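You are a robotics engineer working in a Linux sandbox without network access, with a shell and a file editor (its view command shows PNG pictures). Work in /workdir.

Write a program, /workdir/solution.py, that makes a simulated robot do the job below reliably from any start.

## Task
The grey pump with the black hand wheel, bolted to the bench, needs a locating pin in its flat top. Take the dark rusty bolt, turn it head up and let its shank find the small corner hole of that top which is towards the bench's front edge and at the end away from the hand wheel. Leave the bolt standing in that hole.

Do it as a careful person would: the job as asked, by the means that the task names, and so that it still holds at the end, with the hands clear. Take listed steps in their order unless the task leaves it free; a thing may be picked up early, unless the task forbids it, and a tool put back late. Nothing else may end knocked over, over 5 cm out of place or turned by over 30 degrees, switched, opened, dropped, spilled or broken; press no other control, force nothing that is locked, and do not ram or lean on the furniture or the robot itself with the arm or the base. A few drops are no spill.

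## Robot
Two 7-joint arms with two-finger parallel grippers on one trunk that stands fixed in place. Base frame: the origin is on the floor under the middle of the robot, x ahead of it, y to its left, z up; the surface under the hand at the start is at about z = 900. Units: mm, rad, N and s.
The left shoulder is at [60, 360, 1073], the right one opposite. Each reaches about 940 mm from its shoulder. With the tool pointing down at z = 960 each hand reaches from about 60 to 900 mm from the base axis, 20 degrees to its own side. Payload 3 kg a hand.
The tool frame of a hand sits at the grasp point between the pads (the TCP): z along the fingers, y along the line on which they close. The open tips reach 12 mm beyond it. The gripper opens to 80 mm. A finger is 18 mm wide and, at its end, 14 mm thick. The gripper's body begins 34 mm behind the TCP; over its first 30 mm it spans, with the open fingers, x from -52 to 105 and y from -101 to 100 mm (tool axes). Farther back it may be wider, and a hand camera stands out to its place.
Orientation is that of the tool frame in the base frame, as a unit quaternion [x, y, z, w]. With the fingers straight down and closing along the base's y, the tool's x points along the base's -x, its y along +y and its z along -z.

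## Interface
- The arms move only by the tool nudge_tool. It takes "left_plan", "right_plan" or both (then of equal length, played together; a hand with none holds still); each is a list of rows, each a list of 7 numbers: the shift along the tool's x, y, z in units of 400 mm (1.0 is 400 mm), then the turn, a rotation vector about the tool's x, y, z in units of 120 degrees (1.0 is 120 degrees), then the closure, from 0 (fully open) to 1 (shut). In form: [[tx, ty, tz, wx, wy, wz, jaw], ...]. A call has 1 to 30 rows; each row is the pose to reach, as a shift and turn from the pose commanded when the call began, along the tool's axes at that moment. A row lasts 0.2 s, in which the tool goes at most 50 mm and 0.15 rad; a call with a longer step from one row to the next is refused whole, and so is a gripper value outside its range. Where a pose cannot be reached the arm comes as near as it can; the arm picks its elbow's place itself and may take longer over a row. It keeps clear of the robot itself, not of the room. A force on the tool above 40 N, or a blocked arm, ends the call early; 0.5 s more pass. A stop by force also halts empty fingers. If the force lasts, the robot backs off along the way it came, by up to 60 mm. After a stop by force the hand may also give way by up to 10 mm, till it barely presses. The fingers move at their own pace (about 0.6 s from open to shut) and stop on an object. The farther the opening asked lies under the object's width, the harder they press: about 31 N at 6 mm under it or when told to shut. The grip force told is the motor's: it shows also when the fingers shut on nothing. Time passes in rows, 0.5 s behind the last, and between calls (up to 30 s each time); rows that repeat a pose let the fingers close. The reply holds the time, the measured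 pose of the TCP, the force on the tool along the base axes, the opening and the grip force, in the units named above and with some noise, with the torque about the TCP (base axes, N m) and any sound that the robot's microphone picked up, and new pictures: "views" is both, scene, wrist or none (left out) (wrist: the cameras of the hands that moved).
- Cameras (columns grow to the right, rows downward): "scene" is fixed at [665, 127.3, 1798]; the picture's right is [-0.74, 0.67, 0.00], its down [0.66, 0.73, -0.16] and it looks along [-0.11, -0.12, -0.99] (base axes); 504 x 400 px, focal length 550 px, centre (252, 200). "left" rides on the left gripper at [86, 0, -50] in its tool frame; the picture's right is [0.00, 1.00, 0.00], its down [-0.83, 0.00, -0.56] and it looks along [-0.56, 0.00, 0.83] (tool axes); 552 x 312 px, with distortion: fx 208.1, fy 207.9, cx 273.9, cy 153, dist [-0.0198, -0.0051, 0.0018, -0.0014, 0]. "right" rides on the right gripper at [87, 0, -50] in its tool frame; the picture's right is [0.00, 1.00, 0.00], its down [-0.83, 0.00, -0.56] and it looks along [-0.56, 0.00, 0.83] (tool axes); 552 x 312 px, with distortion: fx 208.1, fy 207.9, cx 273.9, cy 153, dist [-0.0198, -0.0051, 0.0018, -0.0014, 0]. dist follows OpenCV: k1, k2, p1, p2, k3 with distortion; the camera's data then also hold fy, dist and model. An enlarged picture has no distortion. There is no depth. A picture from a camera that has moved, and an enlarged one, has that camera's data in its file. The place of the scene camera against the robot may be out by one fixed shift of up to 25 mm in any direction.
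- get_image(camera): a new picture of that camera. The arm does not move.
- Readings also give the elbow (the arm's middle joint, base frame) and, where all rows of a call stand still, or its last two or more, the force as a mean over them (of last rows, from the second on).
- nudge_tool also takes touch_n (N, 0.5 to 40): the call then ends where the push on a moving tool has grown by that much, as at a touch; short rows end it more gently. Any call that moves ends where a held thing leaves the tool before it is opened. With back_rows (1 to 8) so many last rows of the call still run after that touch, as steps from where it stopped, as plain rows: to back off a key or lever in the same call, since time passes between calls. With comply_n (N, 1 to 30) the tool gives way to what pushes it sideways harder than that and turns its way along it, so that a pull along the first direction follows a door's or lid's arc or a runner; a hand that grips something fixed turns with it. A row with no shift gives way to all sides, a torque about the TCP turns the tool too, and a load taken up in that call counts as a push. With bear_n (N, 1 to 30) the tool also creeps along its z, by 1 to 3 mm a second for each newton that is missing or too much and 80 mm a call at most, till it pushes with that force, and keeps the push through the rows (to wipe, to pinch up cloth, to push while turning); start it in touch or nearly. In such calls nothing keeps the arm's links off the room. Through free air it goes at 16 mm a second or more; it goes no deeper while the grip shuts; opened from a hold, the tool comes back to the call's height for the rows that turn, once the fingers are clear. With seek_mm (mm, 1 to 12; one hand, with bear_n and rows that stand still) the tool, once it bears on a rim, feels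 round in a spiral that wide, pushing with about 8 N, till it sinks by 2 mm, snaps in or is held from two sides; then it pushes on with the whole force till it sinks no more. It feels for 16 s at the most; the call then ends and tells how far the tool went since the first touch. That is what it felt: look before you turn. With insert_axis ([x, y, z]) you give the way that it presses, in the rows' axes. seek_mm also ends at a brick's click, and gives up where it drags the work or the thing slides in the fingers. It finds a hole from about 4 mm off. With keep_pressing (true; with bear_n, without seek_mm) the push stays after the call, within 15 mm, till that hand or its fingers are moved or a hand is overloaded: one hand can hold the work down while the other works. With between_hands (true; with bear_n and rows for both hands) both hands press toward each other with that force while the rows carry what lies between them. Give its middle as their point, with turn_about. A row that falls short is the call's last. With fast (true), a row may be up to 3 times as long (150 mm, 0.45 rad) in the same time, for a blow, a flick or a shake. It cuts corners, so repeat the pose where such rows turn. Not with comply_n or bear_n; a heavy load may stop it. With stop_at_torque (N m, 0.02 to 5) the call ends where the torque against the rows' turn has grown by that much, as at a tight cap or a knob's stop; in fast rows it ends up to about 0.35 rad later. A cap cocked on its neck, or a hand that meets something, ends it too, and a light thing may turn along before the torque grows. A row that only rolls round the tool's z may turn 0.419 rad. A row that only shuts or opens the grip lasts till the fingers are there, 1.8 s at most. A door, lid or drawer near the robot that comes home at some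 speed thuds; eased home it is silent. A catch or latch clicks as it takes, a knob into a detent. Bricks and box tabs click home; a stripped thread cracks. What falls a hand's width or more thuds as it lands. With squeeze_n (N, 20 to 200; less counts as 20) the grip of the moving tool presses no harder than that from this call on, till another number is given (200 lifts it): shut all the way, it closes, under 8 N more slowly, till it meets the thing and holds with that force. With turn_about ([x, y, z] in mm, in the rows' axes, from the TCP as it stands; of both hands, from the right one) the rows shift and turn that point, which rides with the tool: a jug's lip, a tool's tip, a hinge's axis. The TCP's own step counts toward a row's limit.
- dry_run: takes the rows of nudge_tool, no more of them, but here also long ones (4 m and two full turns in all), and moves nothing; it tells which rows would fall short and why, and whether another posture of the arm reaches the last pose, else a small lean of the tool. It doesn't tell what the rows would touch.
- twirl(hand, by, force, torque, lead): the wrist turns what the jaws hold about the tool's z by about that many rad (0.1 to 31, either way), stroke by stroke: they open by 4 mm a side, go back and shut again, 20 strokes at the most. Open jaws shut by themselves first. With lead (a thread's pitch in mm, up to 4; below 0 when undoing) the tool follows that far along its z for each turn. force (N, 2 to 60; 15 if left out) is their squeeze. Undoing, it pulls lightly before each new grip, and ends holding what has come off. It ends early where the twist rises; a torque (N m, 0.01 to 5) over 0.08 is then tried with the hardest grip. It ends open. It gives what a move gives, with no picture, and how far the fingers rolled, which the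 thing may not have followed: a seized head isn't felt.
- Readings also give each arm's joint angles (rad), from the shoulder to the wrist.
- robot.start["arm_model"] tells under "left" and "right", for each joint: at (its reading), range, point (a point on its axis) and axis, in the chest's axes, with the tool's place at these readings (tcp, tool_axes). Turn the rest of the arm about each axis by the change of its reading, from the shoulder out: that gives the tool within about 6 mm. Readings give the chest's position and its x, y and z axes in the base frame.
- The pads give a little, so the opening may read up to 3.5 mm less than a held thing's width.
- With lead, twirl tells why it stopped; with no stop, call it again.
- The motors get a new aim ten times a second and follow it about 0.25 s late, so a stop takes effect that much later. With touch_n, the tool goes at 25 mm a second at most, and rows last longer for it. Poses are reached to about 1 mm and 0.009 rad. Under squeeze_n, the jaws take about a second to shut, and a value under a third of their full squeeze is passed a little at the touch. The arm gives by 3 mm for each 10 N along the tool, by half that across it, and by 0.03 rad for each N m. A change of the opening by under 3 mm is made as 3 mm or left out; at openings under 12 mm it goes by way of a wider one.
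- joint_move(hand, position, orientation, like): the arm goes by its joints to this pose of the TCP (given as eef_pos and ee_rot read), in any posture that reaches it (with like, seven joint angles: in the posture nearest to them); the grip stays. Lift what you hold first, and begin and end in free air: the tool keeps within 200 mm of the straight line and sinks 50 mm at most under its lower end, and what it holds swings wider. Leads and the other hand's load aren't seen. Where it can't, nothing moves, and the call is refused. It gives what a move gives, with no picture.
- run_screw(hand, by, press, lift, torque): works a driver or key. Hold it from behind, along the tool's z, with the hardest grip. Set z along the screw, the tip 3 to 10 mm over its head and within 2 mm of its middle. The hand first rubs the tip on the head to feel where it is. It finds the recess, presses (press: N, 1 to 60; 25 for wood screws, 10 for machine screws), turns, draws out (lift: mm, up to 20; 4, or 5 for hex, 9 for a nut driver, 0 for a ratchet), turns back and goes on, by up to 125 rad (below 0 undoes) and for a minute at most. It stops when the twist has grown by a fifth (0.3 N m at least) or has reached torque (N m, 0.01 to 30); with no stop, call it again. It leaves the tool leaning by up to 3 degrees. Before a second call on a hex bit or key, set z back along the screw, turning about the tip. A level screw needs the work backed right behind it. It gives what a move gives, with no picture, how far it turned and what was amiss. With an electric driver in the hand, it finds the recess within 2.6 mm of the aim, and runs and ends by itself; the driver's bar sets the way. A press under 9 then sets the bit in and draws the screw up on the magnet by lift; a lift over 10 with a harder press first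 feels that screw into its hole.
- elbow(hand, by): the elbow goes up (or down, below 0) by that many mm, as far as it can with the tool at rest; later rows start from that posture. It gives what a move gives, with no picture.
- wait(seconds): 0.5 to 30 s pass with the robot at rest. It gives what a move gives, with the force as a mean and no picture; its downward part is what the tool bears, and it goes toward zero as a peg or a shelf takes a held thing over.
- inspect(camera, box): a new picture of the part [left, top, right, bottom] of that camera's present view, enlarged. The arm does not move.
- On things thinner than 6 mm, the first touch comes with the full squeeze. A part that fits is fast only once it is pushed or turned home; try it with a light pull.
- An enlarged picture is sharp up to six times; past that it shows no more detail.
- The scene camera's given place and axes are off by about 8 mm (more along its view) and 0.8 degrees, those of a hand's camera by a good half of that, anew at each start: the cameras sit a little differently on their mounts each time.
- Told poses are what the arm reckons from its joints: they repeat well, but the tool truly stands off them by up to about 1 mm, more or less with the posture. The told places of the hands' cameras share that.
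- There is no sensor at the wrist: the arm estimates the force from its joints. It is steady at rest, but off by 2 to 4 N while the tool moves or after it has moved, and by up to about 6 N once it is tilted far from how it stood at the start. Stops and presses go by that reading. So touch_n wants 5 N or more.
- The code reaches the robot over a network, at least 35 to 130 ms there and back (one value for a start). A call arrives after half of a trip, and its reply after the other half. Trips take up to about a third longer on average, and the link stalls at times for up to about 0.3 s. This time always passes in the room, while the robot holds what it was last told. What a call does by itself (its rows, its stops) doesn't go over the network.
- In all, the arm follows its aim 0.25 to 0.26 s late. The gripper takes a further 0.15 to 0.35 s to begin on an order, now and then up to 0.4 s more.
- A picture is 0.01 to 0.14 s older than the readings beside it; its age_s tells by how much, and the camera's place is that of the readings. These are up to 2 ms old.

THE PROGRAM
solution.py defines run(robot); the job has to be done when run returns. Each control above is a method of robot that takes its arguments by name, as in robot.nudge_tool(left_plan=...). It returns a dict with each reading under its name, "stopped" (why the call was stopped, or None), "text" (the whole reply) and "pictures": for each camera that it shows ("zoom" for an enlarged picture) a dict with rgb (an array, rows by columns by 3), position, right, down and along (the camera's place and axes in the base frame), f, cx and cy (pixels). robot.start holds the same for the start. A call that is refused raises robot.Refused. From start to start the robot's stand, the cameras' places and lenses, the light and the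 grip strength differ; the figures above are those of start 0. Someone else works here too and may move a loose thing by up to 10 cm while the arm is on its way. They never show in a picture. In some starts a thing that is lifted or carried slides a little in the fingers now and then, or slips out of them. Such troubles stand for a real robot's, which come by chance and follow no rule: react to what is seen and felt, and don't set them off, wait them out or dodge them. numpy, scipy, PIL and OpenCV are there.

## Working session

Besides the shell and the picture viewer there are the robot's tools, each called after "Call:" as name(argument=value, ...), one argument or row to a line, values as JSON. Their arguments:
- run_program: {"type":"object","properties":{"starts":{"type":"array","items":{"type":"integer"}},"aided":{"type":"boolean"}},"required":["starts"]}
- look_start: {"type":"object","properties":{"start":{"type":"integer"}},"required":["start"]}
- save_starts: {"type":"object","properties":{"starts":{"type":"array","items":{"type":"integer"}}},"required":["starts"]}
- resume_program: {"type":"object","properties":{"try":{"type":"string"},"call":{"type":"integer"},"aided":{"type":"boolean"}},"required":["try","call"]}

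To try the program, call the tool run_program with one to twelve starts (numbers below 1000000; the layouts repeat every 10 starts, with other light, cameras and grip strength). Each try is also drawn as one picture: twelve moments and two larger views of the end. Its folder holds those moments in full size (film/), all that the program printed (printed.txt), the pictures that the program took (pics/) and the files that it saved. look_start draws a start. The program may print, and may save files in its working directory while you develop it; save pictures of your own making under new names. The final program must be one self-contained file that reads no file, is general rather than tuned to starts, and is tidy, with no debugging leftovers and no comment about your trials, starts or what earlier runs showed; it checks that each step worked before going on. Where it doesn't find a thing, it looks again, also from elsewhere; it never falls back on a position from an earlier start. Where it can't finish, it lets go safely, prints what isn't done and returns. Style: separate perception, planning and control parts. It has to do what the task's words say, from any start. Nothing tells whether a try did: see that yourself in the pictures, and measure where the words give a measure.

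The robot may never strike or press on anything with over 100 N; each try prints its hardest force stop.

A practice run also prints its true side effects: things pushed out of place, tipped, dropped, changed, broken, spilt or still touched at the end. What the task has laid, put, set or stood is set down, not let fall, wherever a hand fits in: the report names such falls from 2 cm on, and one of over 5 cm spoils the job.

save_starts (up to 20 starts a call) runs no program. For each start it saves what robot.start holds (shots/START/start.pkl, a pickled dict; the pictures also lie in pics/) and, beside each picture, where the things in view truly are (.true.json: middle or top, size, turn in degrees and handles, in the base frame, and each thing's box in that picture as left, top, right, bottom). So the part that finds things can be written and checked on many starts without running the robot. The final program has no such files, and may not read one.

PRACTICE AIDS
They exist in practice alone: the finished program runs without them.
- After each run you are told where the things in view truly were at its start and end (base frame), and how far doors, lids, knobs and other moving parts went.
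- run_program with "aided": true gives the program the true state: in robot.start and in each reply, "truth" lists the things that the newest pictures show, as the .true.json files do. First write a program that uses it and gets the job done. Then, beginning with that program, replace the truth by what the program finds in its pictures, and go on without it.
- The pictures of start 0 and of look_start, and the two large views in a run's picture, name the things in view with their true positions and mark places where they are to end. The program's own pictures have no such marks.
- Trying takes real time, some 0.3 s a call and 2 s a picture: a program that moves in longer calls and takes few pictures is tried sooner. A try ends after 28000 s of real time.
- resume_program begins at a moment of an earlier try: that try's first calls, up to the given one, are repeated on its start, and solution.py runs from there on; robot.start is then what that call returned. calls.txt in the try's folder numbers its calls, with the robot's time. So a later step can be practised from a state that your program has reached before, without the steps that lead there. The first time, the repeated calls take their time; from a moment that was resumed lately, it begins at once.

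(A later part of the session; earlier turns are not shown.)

View /workdir/runs/018_start1063/pics/056_zoom.png

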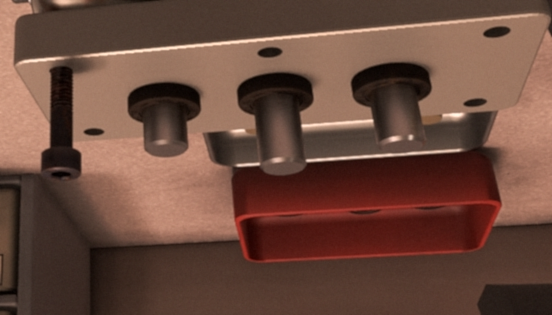

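Call:
run_program(
  starts=[4070,15171,26272,37373,48474,159575,260676,371777,482878,593979,604081,915182],
)

```text
start 4070: the program ran to its end; ended at 70 s after 43 calls; force stops 0; side effects: none; picture: runs/019_start4070/film.png
truly, at the start (base frame, mm): rusty bolt middle [716.0, -65.0, 904.0], turned -97.0 degrees; front right bolt hole top [718.0, 156.0, 970.0], turned -90.0 degrees; scuffed brass spacer middle [652.0, -199.0, 904.0], turned -70.0 degrees; clean brass spacer middle [678.0, -227.0, 904.0], turned -12.0 degrees; water seal middle [649.0, -242.0, 902.0], turned -50.0 degrees; water seal middle [630.0, -231.0, 902.0], turned 10.0 degrees; oil seal middle [685.0, -192.0, 902.0], turned -60.0 degrees; water seal middle [675.0, -253.0, 902.0], turned -90.0 degrees; oil seal middle [670.0, -173.0, 902.0], turned -90.0 degrees; clean brass spacer middle [703.0, -237.0, 904.0], turned -11.0 degrees; oil seal middle [693.0, -168.0, 902.0], turned -82.0 degrees; torn carton flap middle [714.0, -126.0, 907.0], turned to -0.0 degrees (shut 0.0, open 120.0); back-up washer middle [679.0, -84.0, 902.0], turned -73.0 degrees; back-up washer middle [685.0, -82.0, 902.0], turned -56.0 degrees; large o-ring middle [619.0, -86.0, 901.0], turned 20.0 degrees; back-up washer middle [671.0, -83.0, 901.0], turned -90.0 degrees
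truly, at the end (base frame, mm): rusty bolt middle [718.0, 156.0, 990.0], turned 166.0 degrees; front right bolt hole top [718.0, 156.0, 970.0], turned -90.0 degrees; small o-ring middle [686.0, -25.0, 902.0], turned 0.0 degrees; small o-ring middle [700.0, -26.0, 901.0], turned -30.0 degrees; small o-ring middle [685.0, -33.0, 901.0], turned -90.0 degrees; back-up washer middle [685.0, -82.0, 902.0], turned -56.0 degrees; back-up washer middle [679.0, -84.0, 902.0], turned -73.0 degrees; back-up washer middle [671.0, -83.0, 901.0], turned -90.0 degrees; large o-ring middle [636.0, -65.0, 901.0], turned 0.0 degrees; large o-ring middle [627.0, -63.0, 902.0], turned -70.0 degrees; torn carton flap middle [714.0, -126.0, 907.0], turned to -0.0 degrees (shut 0.0, open 120.0); large o-ring middle [619.0, -86.0, 901.0], turned 20.0 degrees; hex key middle [630.0, 85.0, 902.0], turned -10.0 degrees; oil seal middle [693.0, -168.0, 902.0], turned -82.0 degrees; torn carton middle [793.0, -142.0, 907.0], turned -90.0 degrees; oil seal middle [670.0, -173.0, 902.0], turned -90.0 degrees
truly, parts that move: torn carton flap turns from 0 (shut) to 120 (open) degrees: -0 at the start, -0 to -0 on the way, -0 at the end; right pump plunger slides from -4 (shut) to 4 (open) mm: -3.5 at the start, -3.5 to -3.5 on the way, -3.5 at the end; middle pump plunger slides from -4 (shut) to 4 (open) mm: 3.5 at the start, 3.5 to 3.5 on the way, 3.5 at the end; left pump plunger slides from -4 (shut) to 4 (open) mm: -0 at the start, -0 to -0 on the way, -0 at the end; pump hand wheel turns from 0 (shut) to 360 (open) degrees: 0 at the start, 0 to 0 on the way, 0 at the end
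Done: the bolt stands head up in the pump's front corner hole.

start 15171: the program ran to its end; ended at 77 s after 50 calls; force stops 0; side effects: none; picture: runs/019_start15171/film.png
truly, at the start (base frame, mm): rusty bolt middle [766.0, -115.0, 904.0], turned -97.0 degrees; front right bolt hole top [768.0, 106.0, 970.0], turned -90.0 degrees; left pump plunger middle [790.0, 190.0, 987.0], slid to -0.0 (shut -4.0, open 4.0); worn oil seal middle [790.0, 190.0, 984.0], turned -90.0 degrees; middle pump plunger middle [790.0, 160.0, 991.0], slid to 3.5 (shut -4.0, open 4.0); worn oil seal middle [790.0, 160.0, 984.0], turned -40.0 degrees; worn oil seal middle [790.0, 130.0, 984.0], turned 10.0 degrees; right pump plunger middle [790.0, 130.0, 984.0], slid to -3.5 (shut -4.0, open 4.0); pump hand wheel middle [790.0, 246.0, 948.0], turned to 0.0 degrees (shut 0.0, open 360.0); valve plug middle [710.0, 370.0, 951.0], turned -90.0 degrees; valve plug middle [710.0, 400.0, 951.0], turned -90.0 degrees; valve plug middle [710.0, 430.0, 951.0], turned -90.0 degrees; brass pump head middle [710.0, 400.0, 924.0], turned -90.0 degrees; scuffed brass spacer middle [701.0, -250.0, 904.0], turned -70.0 degrees; water seal middle [680.0, -281.0, 902.0], turned 10.0 degrees; water seal middle [699.0, -292.0, 902.0], turned -50.0 degrees
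truly, at the end (base frame, mm): rusty bolt middle [768.0, 106.0, 990.0], turned 165.0 degrees; front right bolt hole top [768.0, 106.0, 970.0], turned -90.0 degrees; small o-ring middle [736.0, -76.0, 902.0], turned 0.0 degrees; small o-ring middle [750.0, -76.0, 901.0], turned -30.0 degrees; small o-ring middle [735.0, -84.0, 901.0], turned -90.0 degrees; back-up washer middle [735.0, -132.0, 902.0], turned -56.0 degrees; back-up washer middle [729.0, -134.0, 902.0], turned -73.0 degrees; back-up washer middle [721.0, -133.0, 901.0], turned -90.0 degrees; large o-ring middle [686.0, -115.0, 901.0], turned 0.0 degrees; large o-ring middle [677.0, -113.0, 902.0], turned -70.0 degrees; torn carton flap middle [764.0, -176.0, 907.0], turned to -0.0 degrees (shut 0.0, open 120.0); large o-ring middle [669.0, -136.0, 901.0], turned 20.0 degrees; hex key middle [680.0, 35.0, 902.0], turned -10.0 degrees; oil seal middle [743.0, -218.0, 902.0], turned -82.0 degrees; torn carton middle [843.0, -192.0, 907.0], turned -90.0 degrees; oil seal middle [720.0, -223.0, 902.0], turned -90.0 degrees
truly, parts that move: left pump plunger slides from -4 (shut) to 4 (open) mm: -0 at the start, -0 to -0 on the way, -0 at the end; middle pump plunger slides from -4 (shut) to 4 (open) mm: 3.5 at the start, 3.5 to 3.5 on the way, 3.5 at the end; right pump plunger slides from -4 (shut) to 4 (open) mm: -3.5 at the start, -3.5 to -3.5 on the way, -3.5 at the end; pump hand wheel turns from 0 (shut) to 360 (open) degrees: 0 at the start, 0 to 0 on the way, 0 at the end; torn carton flap turns from 0 (shut) to 120 (open) degrees: -0 at the start, -0 to -0 on the way, -0 at the end
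Done: the bolt stands head up in the pump's front corner hole.

start 26272: the program ran to its end; ended at 62 s after 39 calls; force stops 0; side effects: none; picture: runs/019_start26272/film.png
truly, at the start (base frame, mm): rusty bolt middle [716.0, -115.0, 904.0], turned -97.0 degrees; front right bolt hole top [718.0, 106.0, 970.0], turned -90.0 degrees; water seal middle [630.0, -281.0, 902.0], turned 10.0 degrees; scuffed brass spacer middle [652.0, -249.0, 904.0], turned -70.0 degrees; water seal middle [649.0, -292.0, 902.0], turned -50.0 degrees; water seal middle [675.0, -303.0, 902.0], turned -90.0 degrees; clean brass spacer middle [678.0, -277.0, 904.0], turned -12.0 degrees; oil seal middle [670.0, -223.0, 902.0], turned -90.0 degrees; oil seal middle [685.0, -242.0, 902.0], turned -60.0 degrees; clean brass spacer middle [703.0, -287.0, 904.0], turned -11.0 degrees; oil seal middle [693.0, -218.0, 902.0], turned -82.0 degrees; large o-ring middle [619.0, -136.0, 901.0], turned 20.0 degrees; large o-ring middle [627.0, -113.0, 902.0], turned -70.0 degrees; large o-ring middle [636.0, -115.0, 901.0], turned 0.0 degrees; white sorting tray middle [608.0, -470.0, 909.0], turned -90.0 degrees; torn carton flap middle [714.0, -176.0, 907.0], turned to -0.0 degrees (shut 0.0, open 120.0)
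truly, at the end (base frame, mm): rusty bolt middle [718.0, 106.0, 990.0], turned 166.0 degrees; front right bolt hole top [718.0, 106.0, 970.0], turned -90.0 degrees; small o-ring middle [686.0, -75.0, 902.0], turned 0.0 degrees; small o-ring middle [700.0, -76.0, 901.0], turned -30.0 degrees; small o-ring middle [685.0, -83.0, 901.0], turned -90.0 degrees; back-up washer middle [685.0, -132.0, 902.0], turned -56.0 degrees; back-up washer middle [679.0, -134.0, 902.0], turned -73.0 degrees; back-up washer middle [671.0, -133.0, 901.0], turned -90.0 degrees; large o-ring middle [636.0, -115.0, 901.0], turned 0.0 degrees; large o-ring middle [627.0, -113.0, 902.0], turned -70.0 degrees; torn carton flap middle [714.0, -176.0, 907.0], turned to -0.0 degrees (shut 0.0, open 120.0); large o-ring middle [619.0, -136.0, 901.0], turned 20.0 degrees; hex key middle [630.0, 35.0, 902.0], turned -10.0 degrees; oil seal middle [693.0, -218.0, 902.0], turned -82.0 degrees; torn carton middle [793.0, -192.0, 907.0], turned -90.0 degrees; oil seal middle [670.0, -223.0, 902.0], turned -90.0 degrees
truly, parts that move: torn carton flap turns from 0 (shut) to 120 (open) degrees: -0 at the start, -0 to -0 on the way, -0 at the end; right pump plunger slides from -4 (shut) to 4 (open) mm: -3.5 at the start, -3.5 to -3.5 on the way, -3.5 at the end; middle pump plunger slides from -4 (shut) to 4 (open) mm: 3.5 at the start, 3.5 to 3.5 on the way, 3.5 at the end; left pump plunger slides from -4 (shut) to 4 (open) mm: -0 at the start, -0 to -0 on the way, -0 at the end; pump hand wheel turns from 0 (shut) to 360 (open) degrees: 0 at the start, 0 to 0 on the way, 0 at the end
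Done: the bolt stands head up in the pump's front corner hole.

start 37373: the program ran to its end; ended at 74 s after 43 calls; force stops 0; side effects: none; picture: runs/019_start37373/film.png
truly, at the start (base frame, mm): rusty bolt middle [716.0, -65.0, 904.0], turned -97.0 degrees; front right bolt hole top [718.0, 156.0, 970.0], turned -90.0 degrees; left pump plunger middle [740.0, 240.0, 987.0], slid to -0.0 (shut -4.0, open 4.0); worn oil seal middle [740.0, 240.0, 984.0], turned -90.0 degrees; middle pump plunger middle [740.0, 210.0, 991.0], slid to 3.5 (shut -4.0, open 4.0); worn oil seal middle [740.0, 210.0, 984.0], turned -40.0 degrees; valve plug middle [660.0, 420.0, 951.0], turned -90.0 degrees; worn oil seal middle [740.0, 180.0, 984.0], turned 10.0 degrees; right pump plunger middle [740.0, 180.0, 984.0], slid to -3.5 (shut -4.0, open 4.0); valve plug middle [660.0, 450.0, 951.0], turned -90.0 degrees; pump hand wheel middle [740.0, 296.0, 948.0], turned to 0.0 degrees (shut 0.0, open 360.0); valve plug middle [660.0, 480.0, 951.0], turned -90.0 degrees; brass pump head middle [660.0, 450.0, 924.0], turned -90.0 degrees; scuffed brass spacer middle [651.0, -200.0, 904.0], turned -70.0 degrees; hex key middle [630.0, 85.0, 902.0], turned -10.0 degrees; large o-ring middle [619.0, -86.0, 901.0], turned 20.0 degrees
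truly, at the end (base frame, mm): rusty bolt middle [718.0, 156.0, 990.0], turned 166.0 degrees; front right bolt hole top [718.0, 156.0, 970.0], turned -90.0 degrees; small o-ring middle [686.0, -25.0, 902.0], turned 0.0 degrees; small o-ring middle [700.0, -26.0, 901.0], turned -30.0 degrees; small o-ring middle [685.0, -34.0, 901.0], turned -90.0 degrees; back-up washer middle [685.0, -82.0, 902.0], turned -56.0 degrees; back-up washer middle [679.0, -84.0, 902.0], turned -73.0 degrees; back-up washer middle [671.0, -83.0, 901.0], turned -90.0 degrees; large o-ring middle [636.0, -65.0, 901.0], turned 0.0 degrees; large o-ring middle [627.0, -63.0, 902.0], turned -70.0 degrees; torn carton flap middle [714.0, -126.0, 907.0], turned to -0.0 degrees (shut 0.0, open 120.0); large o-ring middle [619.0, -86.0, 901.0], turned 20.0 degrees; hex key middle [630.0, 85.0, 902.0], turned -10.0 degrees; oil seal middle [693.0, -168.0, 902.0], turned -82.0 degrees; torn carton middle [793.0, -142.0, 907.0], turned -90.0 degrees; oil seal middle [670.0, -173.0, 902.0], turned -90.0 degrees
truly, parts that move: left pump plunger slides from -4 (shut) to 4 (open) mm: -0 at the start, -0 to -0 on the way, -0 at the end; middle pump plunger slides from -4 (shut) to 4 (open) mm: 3.5 at the start, 3.5 to 3.5 on the way, 3.5 at the end; right pump plunger slides from -4 (shut) to 4 (open) mm: -3.5 at the start, -3.5 to -3.5 on the way, -3.5 at the end; pump hand wheel turns from 0 (shut) to 360 (open) degrees: 0 at the start, 0 to 0 on the way, 0 at the end; torn carton flap turns from 0 (shut) to 120 (open) degrees: -0 at the start, -0 to -0 on the way, -0 at the end
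Done: the bolt stands head up in the pump's front corner hole.

start 48474: the program ran to its end; ended at 71 s after 43 calls; force stops 0; side effects: none; picture: runs/019_start48474/film.png
truly, at the start (base frame, mm): rusty bolt middle [766.0, -115.0, 904.0], turned -97.0 degrees; front right bolt hole top [768.0, 106.0, 970.0], turned -90.0 degrees; large o-ring middle [669.0, -136.0, 901.0], turned 20.0 degrees; large o-ring middle [677.0, -113.0, 902.0], turned -70.0 degrees; large o-ring middle [686.0, -115.0, 901.0], turned 0.0 degrees; valve plug middle [710.0, 370.0, 951.0], turned -90.0 degrees; scuffed brass spacer middle [701.0, -250.0, 904.0], turned -70.0 degrees; water seal middle [680.0, -281.0, 902.0], turned 10.0 degrees; valve plug middle [710.0, 400.0, 951.0], turned -90.0 degrees; oil seal middle [720.0, -223.0, 902.0], turned -90.0 degrees; left pump plunger middle [790.0, 190.0, 987.0], slid to -0.0 (shut -4.0, open 4.0); back-up washer middle [721.0, -133.0, 901.0], turned -90.0 degrees; worn oil seal middle [790.0, 190.0, 984.0], turned -90.0 degrees; back-up washer middle [729.0, -134.0, 902.0], turned -73.0 degrees; water seal middle [699.0, -292.0, 902.0], turned -50.0 degrees; middle pump plunger middle [790.0, 160.0, 991.0], slid to 3.5 (shut -4.0, open 4.0)
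truly, at the end (base frame, mm): rusty bolt middle [768.0, 106.0, 990.0], turned 165.0 degrees; front right bolt hole top [768.0, 106.0, 970.0], turned -90.0 degrees; small o-ring middle [736.0, -76.0, 902.0], turned 0.0 degrees; small o-ring middle [750.0, -76.0, 901.0], turned -30.0 degrees; small o-ring middle [735.0, -84.0, 901.0], turned -90.0 degrees; back-up washer middle [735.0, -132.0, 902.0], turned -56.0 degrees; back-up washer middle [729.0, -134.0, 902.0], turned -73.0 degrees; back-up washer middle [721.0, -133.0, 901.0], turned -90.0 degrees; large o-ring middle [686.0, -115.0, 901.0], turned 0.0 degrees; large o-ring middle [677.0, -113.0, 902.0], turned -70.0 degrees; torn carton flap middle [764.0, -176.0, 907.0], turned to -0.0 degrees (shut 0.0, open 120.0); large o-ring middle [669.0, -136.0, 901.0], turned 20.0 degrees; hex key middle [680.0, 35.0, 902.0], turned -10.0 degrees; torn carton middle [843.0, -192.0, 907.0], turned -90.0 degrees; oil seal middle [743.0, -218.0, 902.0], turned -82.0 degrees; oil seal middle [720.0, -223.0, 902.0], turned -90.0 degrees
truly, parts that move: left pump plunger slides from -4 (shut) to 4 (open) mm: -0 at the start, -0 to -0 on the way, -0 at the end; middle pump plunger slides from -4 (shut) to 4 (open) mm: 3.5 at the start, 3.5 to 3.5 on the way, 3.5 at the end; right pump plunger slides from -4 (shut) to 4 (open) mm: -3.5 at the start, -3.5 to -3.5 on the way, -3.5 at the end; pump hand wheel turns from 0 (shut) to 360 (open) degrees: 0 at the start, 0 to 0 on the way, 0 at the end; torn carton flap turns from 0 (shut) to 120 (open) degrees: -0 at the start, -0 to -0 on the way, -0 at the end
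Done: the bolt stands head up in the pump's front corner hole.

start 159575: the program ran to its end; ended at 68 s after 40 calls; force stops 0; side effects: none; picture: runs/019_start159575/film.png
truly, at the start (base frame, mm): rusty bolt middle [716.0, -115.0, 904.0], turned -97.0 degrees; front right bolt hole top [718.0, 106.0, 970.0], turned -90.0 degrees; water seal middle [630.0, -281.0, 902.0], turned 10.0 degrees; scuffed brass spacer middle [651.0, -250.0, 904.0], turned -70.0 degrees; water seal middle [649.0, -292.0, 902.0], turned -50.0 degrees; clean brass spacer middle [678.0, -277.0, 904.0], turned -12.0 degrees; water seal middle [675.0, -303.0, 902.0], turned -90.0 degrees; oil seal middle [670.0, -223.0, 902.0], turned -90.0 degrees; oil seal middle [685.0, -242.0, 902.0], turned -60.0 degrees; clean brass spacer middle [703.0, -287.0, 904.0], turned -11.0 degrees; oil seal middle [693.0, -218.0, 902.0], turned -82.0 degrees; torn carton flap middle [714.0, -176.0, 907.0], turned to -0.0 degrees (shut 0.0, open 120.0); large o-ring middle [619.0, -136.0, 901.0], turned 20.0 degrees; back-up washer middle [671.0, -133.0, 901.0], turned -90.0 degrees; back-up washer middle [679.0, -134.0, 902.0], turned -73.0 degrees; large o-ring middle [627.0, -113.0, 902.0], turned -70.0 degrees
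truly, at the end (base frame, mm): rusty bolt middle [718.0, 106.0, 990.0], turned 165.0 degrees; front right bolt hole top [718.0, 106.0, 970.0], turned -90.0 degrees; small o-ring middle [686.0, -75.0, 902.0], turned 0.0 degrees; small o-ring middle [700.0, -76.0, 901.0], turned -30.0 degrees; small o-ring middle [685.0, -84.0, 901.0], turned -90.0 degrees; back-up washer middle [685.0, -132.0, 902.0], turned -56.0 degrees; back-up washer middle [679.0, -134.0, 902.0], turned -73.0 degrees; back-up washer middle [671.0, -133.0, 901.0], turned -90.0 degrees; large o-ring middle [636.0, -115.0, 901.0], turned 0.0 degrees; large o-ring middle [627.0, -113.0, 902.0], turned -70.0 degrees; torn carton flap middle [714.0, -176.0, 907.0], turned to -0.0 degrees (shut 0.0, open 120.0); large o-ring middle [619.0, -136.0, 901.0], turned 20.0 degrees; hex key middle [630.0, 35.0, 902.0], turned -10.0 degrees; oil seal middle [693.0, -218.0, 902.0], turned -82.0 degrees; torn carton middle [793.0, -192.0, 907.0], turned -90.0 degrees; oil seal middle [670.0, -223.0, 902.0], turned -90.0 degrees
truly, parts that move: torn carton flap turns from 0 (shut) to 120 (open) degrees: -0 at the start, -0 to -0 on the way, -0 at the end; right pump plunger slides from -4 (shut) to 4 (open) mm: -3.5 at the start, -3.5 to -3.5 on the way, -3.5 at the end; middle pump plunger slides from -4 (shut) to 4 (open) mm: 3.5 at the start, 3.5 to 3.5 on the way, 3.5 at the end; left pump plunger slides from -4 (shut) to 4 (open) mm: -0 at the start, -0 to -0 on the way, -0 at the end; pump hand wheel turns from 0 (shut) to 360 (open) degrees: 0 at the start, 0 to 0 on the way, 0 at the end
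Done: the bolt stands head up in the pump's front corner hole.

start 260676: the program ran to its end; ended at 66 s after 40 calls; force stops 0; side effects: none; picture: runs/019_start260676/film.png
truly, at the start (base frame, mm): rusty bolt middle [716.0, -65.0, 904.0], turned -97.0 degrees; front right bolt hole top [718.0, 156.0, 970.0], turned -90.0 degrees; scuffed brass spacer middle [651.0, -200.0, 904.0], turned -70.0 degrees; water seal middle [630.0, -231.0, 902.0], turned 10.0 degrees; oil seal middle [670.0, -173.0, 902.0], turned -90.0 degrees; oil seal middle [685.0, -192.0, 902.0], turned -60.0 degrees; water seal middle [649.0, -242.0, 902.0], turned -50.0 degrees; clean brass spacer middle [678.0, -227.0, 904.0], turned -12.0 degrees; oil seal middle [693.0, -168.0, 902.0], turned -82.0 degrees; water seal middle [675.0, -253.0, 902.0], turned -90.0 degrees; left pump plunger middle [740.0, 240.0, 987.0], slid to -0.0 (shut -4.0, open 4.0); clean brass spacer middle [703.0, -237.0, 904.0], turned -11.0 degrees; middle pump plunger middle [740.0, 210.0, 991.0], slid to 3.5 (shut -4.0, open 4.0); torn carton flap middle [714.0, -126.0, 907.0], turned to -0.0 degrees (shut 0.0, open 120.0); worn oil seal middle [740.0, 240.0, 984.0], turned -90.0 degrees; worn oil seal middle [740.0, 210.0, 984.0], turned -40.0 degrees
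truly, at the end (base frame, mm): rusty bolt middle [718.0, 156.0, 990.0], turned 166.0 degrees; front right bolt hole top [718.0, 156.0, 970.0], turned -90.0 degrees; small o-ring middle [686.0, -25.0, 902.0], turned 0.0 degrees; small o-ring middle [700.0, -26.0, 901.0], turned -30.0 degrees; small o-ring middle [685.0, -34.0, 901.0], turned -90.0 degrees; back-up washer middle [685.0, -82.0, 902.0], turned -56.0 degrees; back-up washer middle [679.0, -84.0, 902.0], turned -73.0 degrees; back-up washer middle [671.0, -83.0, 901.0], turned -90.0 degrees; large o-ring middle [636.0, -65.0, 901.0], turned 0.0 degrees; large o-ring middle [627.0, -63.0, 902.0], turned -70.0 degrees; torn carton flap middle [714.0, -126.0, 907.0], turned to -0.0 degrees (shut 0.0, open 120.0); large o-ring middle [619.0, -86.0, 901.0], turned 20.0 degrees; hex key middle [630.0, 85.0, 902.0], turned -10.0 degrees; torn carton middle [793.0, -142.0, 907.0], turned -90.0 degrees; oil seal middle [693.0, -168.0, 902.0], turned -82.0 degrees; oil seal middle [670.0, -173.0, 902.0], turned -90.0 degrees
truly, parts that move: left pump plunger slides from -4 (shut) to 4 (open) mm: -0 at the start, -0 to -0 on the way, -0 at the end; middle pump plunger slides from -4 (shut) to 4 (open) mm: 3.5 at the start, 3.5 to 3.5 on the way, 3.5 at the end; torn carton flap turns from 0 (shut) to 120 (open) degrees: -0 at the start, -0 to -0 on the way, -0 at the end; right pump plunger slides from -4 (shut) to 4 (open) mm: -3.5 at the start, -3.5 to -3.5 on the way, -3.5 at the end; pump hand wheel turns from 0 (shut) to 360 (open) degrees: 0 at the start, 0 to 0 on the way, 0 at the end
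Done: the bolt stands head up in the pump's front corner hole.

start 371777: the program ran to its end; ended at 67 s after 40 calls; force stops 0; side effects: none; picture: runs/019_start371777/film.png
truly, at the start (base frame, mm): rusty bolt middle [766.0, -115.0, 904.0], turned -97.0 degrees; front right bolt hole top [768.0, 106.0, 970.0], turned -90.0 degrees; left pump plunger middle [790.0, 190.0, 987.0], slid to -0.0 (shut -4.0, open 4.0); middle pump plunger middle [790.0, 160.0, 991.0], slid to 3.5 (shut -4.0, open 4.0); worn oil seal middle [790.0, 190.0, 984.0], turned -90.0 degrees; worn oil seal middle [790.0, 160.0, 984.0], turned -40.0 degrees; valve plug middle [710.0, 370.0, 951.0], turned -90.0 degrees; worn oil seal middle [790.0, 130.0, 984.0], turned 10.0 degrees; right pump plunger middle [790.0, 130.0, 984.0], slid to -3.5 (shut -4.0, open 4.0); valve plug middle [710.0, 400.0, 951.0], turned -90.0 degrees; pump hand wheel middle [790.0, 246.0, 948.0], turned to 0.0 degrees (shut 0.0, open 360.0); valve plug middle [710.0, 430.0, 951.0], turned -90.0 degrees; hex key middle [680.0, 35.0, 902.0], turned -10.0 degrees; brass pump head middle [710.0, 400.0, 924.0], turned -90.0 degrees; water seal middle [680.0, -281.0, 902.0], turned 10.0 degrees; large o-ring middle [669.0, -136.0, 901.0], turned 20.0 degrees
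truly, at the end (base frame, mm): rusty bolt middle [768.0, 106.0, 990.0], turned 165.0 degrees; front right bolt hole top [768.0, 106.0, 970.0], turned -90.0 degrees; small o-ring middle [736.0, -76.0, 902.0], turned 0.0 degrees; small o-ring middle [750.0, -76.0, 901.0], turned -30.0 degrees; small o-ring middle [735.0, -84.0, 901.0], turned -90.0 degrees; back-up washer middle [735.0, -132.0, 902.0], turned -56.0 degrees; back-up washer middle [729.0, -134.0, 902.0], turned -73.0 degrees; back-up washer middle [721.0, -133.0, 901.0], turned -90.0 degrees; large o-ring middle [686.0, -115.0, 901.0], turned 0.0 degrees; large o-ring middle [677.0, -113.0, 902.0], turned -70.0 degrees; torn carton flap middle [764.0, -176.0, 907.0], turned to -0.0 degrees (shut 0.0, open 120.0); large o-ring middle [669.0, -136.0, 901.0], turned 20.0 degrees; hex key middle [680.0, 35.0, 902.0], turned -10.0 degrees; oil seal middle [743.0, -218.0, 902.0], turned -82.0 degrees; torn carton middle [843.0, -192.0, 907.0], turned -90.0 degrees; oil seal middle [720.0, -223.0, 902.0], turned -90.0 degrees
truly, parts that move: left pump plunger slides from -4 (shut) to 4 (open) mm: -0 at the start, -0 to -0 on the way, -0 at the end; middle pump plunger slides from -4 (shut) to 4 (open) mm: 3.5 at the start, 3.5 to 3.5 on the way, 3.5 at the end; right pump plunger slides from -4 (shut) to 4 (open) mm: -3.5 at the start, -3.5 to -3.5 on the way, -3.5 at the end; pump hand wheel turns from 0 (shut) to 360 (open) degrees: 0 at the start, 0 to 0 on the way, 0 at the end; torn carton flap turns from 0 (shut) to 120 (open) degrees: -0 at the start, -0 to -0 on the way, -0 at the end
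Done: the bolt stands head up in the pump's front corner hole.

start 482878: the program ran to its end; ended at 69 s after 43 calls; force stops 0; side effects: none; picture: runs/019_start482878/film.png
truly, at the start (base frame, mm): rusty bolt middle [716.0, -115.0, 904.0], turned -97.0 degrees; front right bolt hole top [718.0, 106.0, 970.0], turned -90.0 degrees; left pump plunger middle [740.0, 190.0, 987.0], slid to -0.0 (shut -4.0, open 4.0); middle pump plunger middle [740.0, 160.0, 991.0], slid to 3.5 (shut -4.0, open 4.0); worn oil seal middle [740.0, 190.0, 984.0], turned -90.0 degrees; worn oil seal middle [740.0, 160.0, 984.0], turned -40.0 degrees; worn oil seal middle [740.0, 130.0, 984.0], turned 10.0 degrees; right pump plunger middle [740.0, 130.0, 984.0], slid to -3.5 (shut -4.0, open 4.0); valve plug middle [660.0, 370.0, 951.0], turned -90.0 degrees; pump hand wheel middle [740.0, 246.0, 948.0], turned to 0.0 degrees (shut 0.0, open 360.0); valve plug middle [660.0, 400.0, 951.0], turned -90.0 degrees; scuffed brass spacer middle [651.0, -250.0, 904.0], turned -70.0 degrees; valve plug middle [660.0, 430.0, 951.0], turned -90.0 degrees; water seal middle [630.0, -281.0, 902.0], turned 10.0 degrees; oil seal middle [670.0, -223.0, 902.0], turned -90.0 degrees; large o-ring middle [619.0, -136.0, 901.0], turned 20.0 degrees
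truly, at the end (base frame, mm): rusty bolt middle [718.0, 106.0, 990.0], turned 165.0 degrees; front right bolt hole top [718.0, 106.0, 970.0], turned -90.0 degrees; small o-ring middle [686.0, -75.0, 902.0], turned 0.0 degrees; small o-ring middle [700.0, -76.0, 901.0], turned -30.0 degrees; small o-ring middle [685.0, -84.0, 901.0], turned -90.0 degrees; back-up washer middle [685.0, -132.0, 902.0], turned -56.0 degrees; back-up washer middle [679.0, -134.0, 902.0], turned -73.0 degrees; back-up washer middle [671.0, -133.0, 901.0], turned -90.0 degrees; large o-ring middle [636.0, -115.0, 901.0], turned 0.0 degrees; large o-ring middle [627.0, -113.0, 902.0], turned -70.0 degrees; torn carton flap middle [714.0, -176.0, 907.0], turned to -0.0 degrees (shut 0.0, open 120.0); large o-ring middle [619.0, -136.0, 901.0], turned 20.0 degrees; hex key middle [630.0, 35.0, 902.0], turned -10.0 degrees; oil seal middle [693.0, -218.0, 902.0], turned -82.0 degrees; torn carton middle [793.0, -192.0, 907.0], turned -90.0 degrees; oil seal middle [670.0, -223.0, 902.0], turned -90.0 degrees
truly, parts that move: left pump plunger slides from -4 (shut) to 4 (open) mm: -0 at the start, -0 to -0 on the way, -0 at the end; middle pump plunger slides from -4 (shut) to 4 (open) mm: 3.5 at the start, 3.5 to 3.5 on the way, 3.5 at the end; right pump plunger slides from -4 (shut) to 4 (open) mm: -3.5 at the start, -3.5 to -3.5 on the way, -3.5 at the end; pump hand wheel turns from 0 (shut) to 360 (open) degrees: 0 at the start, 0 to 0 on the way, 0 at the end; torn carton flap turns from 0 (shut) to 120 (open) degrees: -0 at the start, -0 to -0 on the way, -0 at the end
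Done: the bolt stands head up in the pump's front corner hole.

start 593979: the program ran to its end; ended at 73 s after 45 calls; force stops 0; side effects: none; picture: runs/019_start593979/film.png
truly, at the start (base frame, mm): rusty bolt middle [716.0, -65.0, 904.0], turned -97.0 degrees; front right bolt hole top [718.0, 156.0, 970.0], turned -90.0 degrees; middle pump plunger middle [740.0, 210.0, 991.0], slid to 3.5 (shut -4.0, open 4.0); left pump plunger middle [740.0, 240.0, 987.0], slid to -0.0 (shut -4.0, open 4.0); worn oil seal middle [740.0, 240.0, 984.0], turned -90.0 degrees; worn oil seal middle [740.0, 210.0, 984.0], turned -40.0 degrees; worn oil seal middle [740.0, 180.0, 984.0], turned 10.0 degrees; right pump plunger middle [740.0, 180.0, 984.0], slid to -3.5 (shut -4.0, open 4.0); valve plug middle [660.0, 420.0, 951.0], turned -90.0 degrees; pump hand wheel middle [740.0, 296.0, 948.0], turned to 0.0 degrees (shut 0.0, open 360.0); valve plug middle [660.0, 450.0, 951.0], turned -90.0 degrees; hex key middle [630.0, 85.0, 902.0], turned -10.0 degrees; valve plug middle [660.0, 480.0, 951.0], turned -90.0 degrees; large o-ring middle [619.0, -86.0, 901.0], turned 20.0 degrees; brass pump head middle [660.0, 450.0, 924.0], turned -90.0 degrees; large o-ring middle [627.0, -63.0, 902.0], turned -70.0 degrees
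truly, at the end (base frame, mm): rusty bolt middle [718.0, 156.0, 990.0], turned 165.0 degrees; front right bolt hole top [718.0, 156.0, 970.0], turned -90.0 degrees; small o-ring middle [686.0, -25.0, 902.0], turned 0.0 degrees; small o-ring middle [700.0, -26.0, 901.0], turned -30.0 degrees; small o-ring middle [685.0, -33.0, 901.0], turned -90.0 degrees; back-up washer middle [685.0, -82.0, 902.0], turned -56.0 degrees; back-up washer middle [679.0, -84.0, 902.0], turned -73.0 degrees; back-up washer middle [671.0, -83.0, 901.0], turned -90.0 degrees; large o-ring middle [636.0, -65.0, 901.0], turned 0.0 degrees; large o-ring middle [627.0, -63.0, 902.0], turned -70.0 degrees; torn carton flap middle [714.0, -126.0, 907.0], turned to -0.0 degrees (shut 0.0, open 120.0); large o-ring middle [619.0, -86.0, 901.0], turned 20.0 degrees; hex key middle [630.0, 85.0, 902.0], turned -10.0 degrees; oil seal middle [693.0, -168.0, 902.0], turned -82.0 degrees; torn carton middle [793.0, -142.0, 907.0], turned -90.0 degrees; oil seal middle [670.0, -173.0, 902.0], turned -90.0 degrees
truly, parts that move: middle pump plunger slides from -4 (shut) to 4 (open) mm: 3.5 at the start, 3.5 to 3.5 on the way, 3.5 at the end; left pump plunger slides from -4 (shut) to 4 (open) mm: -0 at the start, -0 to -0 on the way, -0 at the end; right pump plunger slides from -4 (shut) to 4 (open) mm: -3.5 at the start, -3.5 to -3.5 on the way, -3.5 at the end; pump hand wheel turns from 0 (shut) to 360 (open) degrees: 0 at the start, 0 to 0 on the way, 0 at the end; torn carton flap turns from 0 (shut) to 120 (open) degrees: -0 at the start, -0 to -0 on the way, -0 at the end
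Done: the bolt stands head up in the pump's front corner hole.

start 604081: the program ran to its end; ended at 67 s after 39 calls; force stops 0; side effects: none; picture: runs/019_start604081/film.png
truly, at the start (base frame, mm): rusty bolt middle [766.0, -115.0, 904.0], turned -97.0 degrees; front right bolt hole top [768.0, 106.0, 970.0], turned -90.0 degrees; left pump plunger middle [790.0, 190.0, 987.0], slid to -0.0 (shut -4.0, open 4.0); worn oil seal middle [790.0, 190.0, 984.0], turned -90.0 degrees; middle pump plunger middle [790.0, 160.0, 991.0], slid to 3.5 (shut -4.0, open 4.0); worn oil seal middle [790.0, 160.0, 984.0], turned -40.0 degrees; worn oil seal middle [790.0, 130.0, 984.0], turned 10.0 degrees; right pump plunger middle [790.0, 130.0, 984.0], slid to -3.5 (shut -4.0, open 4.0); valve plug middle [710.0, 370.0, 951.0], turned -90.0 degrees; pump hand wheel middle [790.0, 246.0, 948.0], turned to 0.0 degrees (shut 0.0, open 360.0); valve plug middle [710.0, 400.0, 951.0], turned -90.0 degrees; valve plug middle [710.0, 430.0, 951.0], turned -90.0 degrees; brass pump head middle [710.0, 400.0, 924.0], turned -90.0 degrees; hex key middle [680.0, 35.0, 902.0], turned -10.0 degrees; water seal middle [680.0, -281.0, 902.0], turned 10.0 degrees; large o-ring middle [669.0, -136.0, 901.0], turned 20.0 degrees
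truly, at the end (base frame, mm): rusty bolt middle [768.0, 106.0, 990.0], turned 165.0 degrees; front right bolt hole top [768.0, 106.0, 970.0], turned -90.0 degrees; small o-ring middle [736.0, -76.0, 902.0], turned 0.0 degrees; small o-ring middle [750.0, -76.0, 901.0], turned -30.0 degrees; small o-ring middle [735.0, -84.0, 901.0], turned -90.0 degrees; back-up washer middle [735.0, -132.0, 902.0], turned -56.0 degrees; back-up washer middle [729.0, -134.0, 902.0], turned -73.0 degrees; back-up washer middle [721.0, -133.0, 901.0], turned -90.0 degrees; large o-ring middle [686.0, -115.0, 901.0], turned 0.0 degrees; large o-ring middle [677.0, -113.0, 902.0], turned -70.0 degrees; torn carton flap middle [764.0, -176.0, 907.0], turned to -0.0 degrees (shut 0.0, open 120.0); large o-ring middle [669.0, -136.0, 901.0], turned 20.0 degrees; hex key middle [680.0, 35.0, 902.0], turned -10.0 degrees; oil seal middle [743.0, -218.0, 902.0], turned -82.0 degrees; torn carton middle [843.0, -192.0, 907.0], turned -90.0 degrees; oil seal middle [720.0, -223.0, 902.0], turned -90.0 degrees
truly, parts that move: left pump plunger slides from -4 (shut) to 4 (open) mm: -0 at the start, -0 to -0 on the way, -0 at the end; middle pump plunger slides from -4 (shut) to 4 (open) mm: 3.5 at the start, 3.5 to 3.5 on the way, 3.5 at the end; right pump plunger slides from -4 (shut) to 4 (open) mm: -3.5 at the start, -3.5 to -3.5 on the way, -3.5 at the end; pump hand wheel turns from 0 (shut) to 360 (open) degrees: 0 at the start, 0 to 0 on the way, 0 at the end; torn carton flap turns from 0 (shut) to 120 (open) degrees: -0 at the start, -0 to -0 on the way, -0 at the end
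Done: the bolt stands head up in the pump's front corner hole.

start 915182: the program ran to its end; ended at 72 s after 43 calls; force stops 0; side effects: none; picture: runs/019_start915182/film.png
truly, at the start (base frame, mm): rusty bolt middle [716.0, -115.0, 904.0], turned -97.0 degrees; front right bolt hole top [718.0, 106.0, 970.0], turned -90.0 degrees; scuffed brass spacer middle [652.0, -249.0, 904.0], turned -70.0 degrees; oil seal middle [670.0, -223.0, 902.0], turned -90.0 degrees; large o-ring middle [619.0, -136.0, 901.0], turned 20.0 degrees; water seal middle [630.0, -281.0, 902.0], turned 10.0 degrees; oil seal middle [685.0, -242.0, 902.0], turned -60.0 degrees; large o-ring middle [627.0, -113.0, 902.0], turned -70.0 degrees; oil seal middle [693.0, -218.0, 902.0], turned -82.0 degrees; water seal middle [649.0, -292.0, 902.0], turned -50.0 degrees; large o-ring middle [636.0, -115.0, 901.0], turned 0.0 degrees; clean brass spacer middle [678.0, -277.0, 904.0], turned -12.0 degrees; back-up washer middle [671.0, -133.0, 901.0], turned -90.0 degrees; back-up washer middle [679.0, -134.0, 902.0], turned -73.0 degrees; torn carton flap middle [714.0, -176.0, 907.0], turned to -0.0 degrees (shut 0.0, open 120.0); back-up washer middle [685.0, -132.0, 902.0], turned -56.0 degrees
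truly, at the end (base frame, mm): rusty bolt middle [718.0, 106.0, 990.0], turned 167.0 degrees; front right bolt hole top [718.0, 106.0, 970.0], turned -90.0 degrees; small o-ring middle [686.0, -75.0, 902.0], turned 0.0 degrees; small o-ring middle [700.0, -76.0, 901.0], turned -30.0 degrees; small o-ring middle [685.0, -83.0, 901.0], turned -90.0 degrees; back-up washer middle [685.0, -132.0, 902.0], turned -56.0 degrees; back-up washer middle [679.0, -134.0, 902.0], turned -73.0 degrees; back-up washer middle [671.0, -133.0, 901.0], turned -90.0 degrees; large o-ring middle [636.0, -115.0, 901.0], turned 0.0 degrees; large o-ring middle [627.0, -113.0, 902.0], turned -70.0 degrees; torn carton flap middle [714.0, -176.0, 907.0], turned to -0.0 degrees (shut 0.0, open 120.0); large o-ring middle [619.0, -136.0, 901.0], turned 20.0 degrees; hex key middle [630.0, 35.0, 902.0], turned -10.0 degrees; oil seal middle [693.0, -218.0, 902.0], turned -82.0 degrees; torn carton middle [793.0, -192.0, 907.0], turned -90.0 degrees; oil seal middle [670.0, -223.0, 902.0], turned -90.0 degrees
truly, parts that move: torn carton flap turns from 0 (shut) to 120 (open) degrees: -0 at the start, -0 to -0 on the way, -0 at the end; right pump plunger slides from -4 (shut) to 4 (open) mm: -3.5 at the start, -3.5 to -3.5 on the way, -3.5 at the end; middle pump plunger slides from -4 (shut) to 4 (open) mm: 3.5 at the start, 3.5 to 3.5 on the way, 3.5 at the end; left pump plunger slides from -4 (shut) to 4 (open) mm: -0 at the start, -0 to -0 on the way, -0 at the end; pump hand wheel turns from 0 (shut) to 360 (open) degrees: 0 at the start, 0 to 0 on the way, 0 at the end
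Done: the bolt stands head up in the pump's front corner hole.
```

```bash
cd /workdir && for d in runs/018_* runs/019_*; do printf "%-22s " $(basename $d); awk '{printf "%s", ($4=="nudge_tool"?"n":($4=="inspect"?"i":"g"))}' $d/calls.txt; echo; done; ls runs/019_start15171/pics/*zoom.png | xargs -n1 basename | tr '\n' ' '; python - <<'E'
import glob,cv2,numpy as np
f=sorted(glob.glob('/workdir/runs/019_start15171/pics/*zoom.png'))
im=[cv2.putText(cv2.resize(cv2.imread(x),(368,208)),x.split('/')[-1][:3],(5,20),0,0.7,(0,255,255),2) for x in f]
while len(im)%4: im.append(np.zeros_like(im[0]))
cv2.imwrite('/tmp/a.png',np.vstack([np.hstack(im[i:i+4]) for i in range(0,len(im),4)]))
E
md5sum solution.py
```

```text
018_start1063          nninginginnininninninninnnnnnniiniinnnnnnnnnin
018_start154           nninginginnininninninnnnnnniiniinnnnnnnnin
018_start21164         nninginginnininninninnnnnnniiniinnnnnnnnnin
018_start255           nninginginnininninninnnnnnniiniinnnnnnnnnin
018_start356           nninginginnininninninnnnnnniiniinnnnnnnnnin
018_start457           nninginginnininninninnnnnnniiniinnnnnnnnin
018_start558           nninginginnininninninnnnnnniiniinnnnnnnnin
018_start659           nninginginnininninnnnnnniiniinnnnnnnnin
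018_start731265        nninginginnininninninnnnnnniiniinnnnnnnnnin
018_start760           nninginginnininninnnnnnniiniinnnnnnnnin
018_start861           nninginginnininninnnnnnniiniinnnnnnnnnin
018_start962           nninginginnininninnnnnnniiniinnnnnnnnin
019_start15171         nninginginnininninninninnnnnnniiniininiinnnnnnnnin
019_start159575        nninginginnininninnnnnnniiniinnnnnnnnnin
019_start260676        nninginginnininninnnnnnniiniinnnnnnnnnin
019_start26272         nninginginnininninnnnnnniiniinnnnnnnnin
019_start371777        nninginginnininninnnnnnniiniinnnnnnnnnin
019_start37373         nninginginnininninninnnnnnniiniinnnnnnnnnin
019_start4070          nninginginnininninninnnnnnniiniinnnnnnnnnin
019_start482878        nninginginnininninninnnnnnniiniinnnnnnnnnin
019_start48474         nninginginnininninninnnnnnniiniinnnnnnnnnin
019_start593979        nninginginnininninninninnnnnnniiniinnnnnnnnin
019_start604081        nninginginnininninnnnnnniiniinnnnnnnnin
019_start915182        nninginginnininninninnnnnnniiniinnnnnnnnnin
003_zoom.png 007_zoom.png 010_zoom.png 014_zoom.png 017_zoom.png 020_zoom.png 024_zoom.png 028_zoom.png 038_zoom.png 039_zoom.png 041_zoom.png 042_zoom.png 044_zoom.png 047_zoom.png 048_zoom.png 060_zoom.png bb948148866aa6af8b1ec4a2fcc435fd  solution.py
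```

View /tmp/a.png

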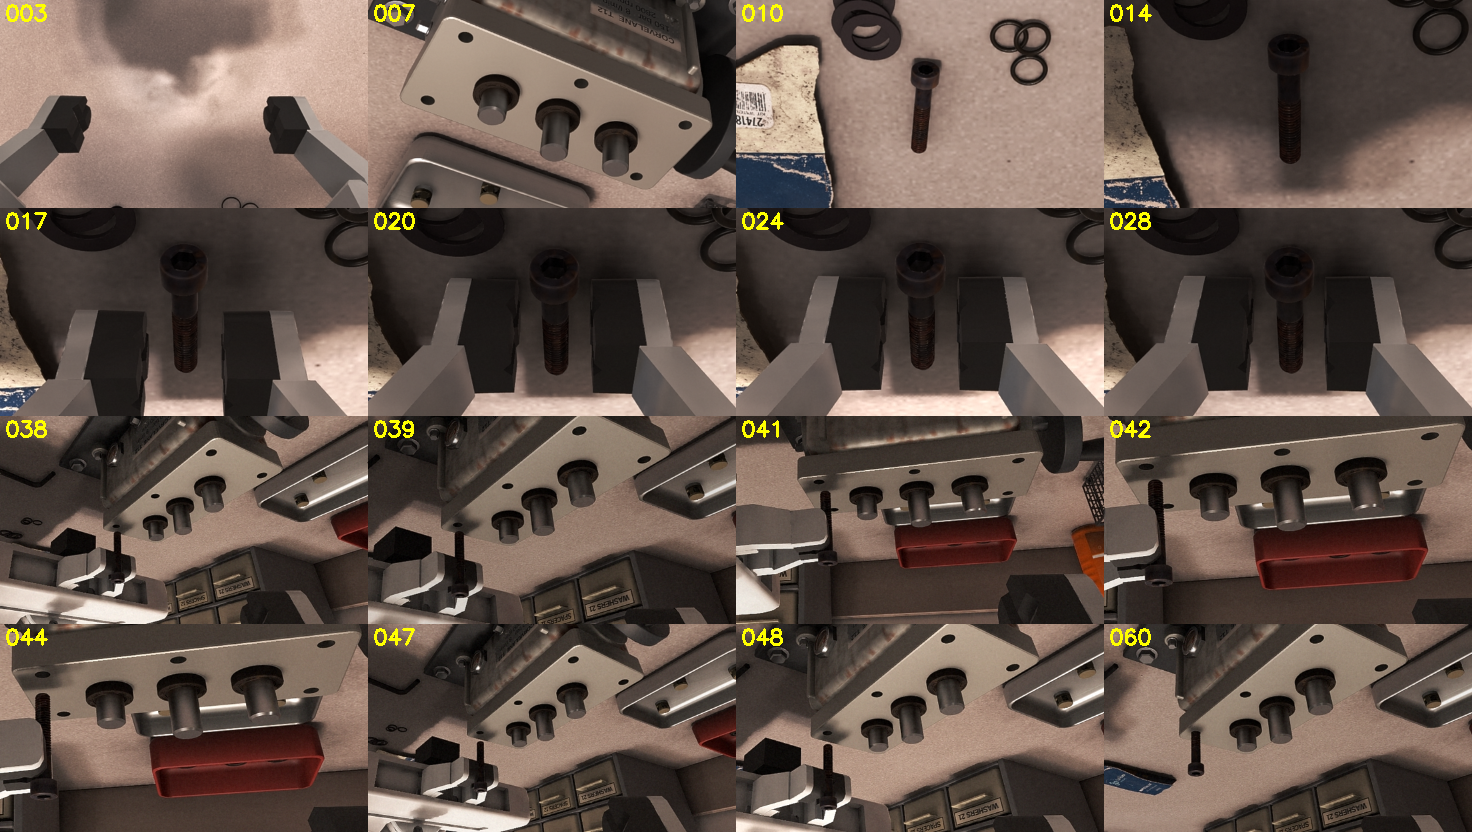

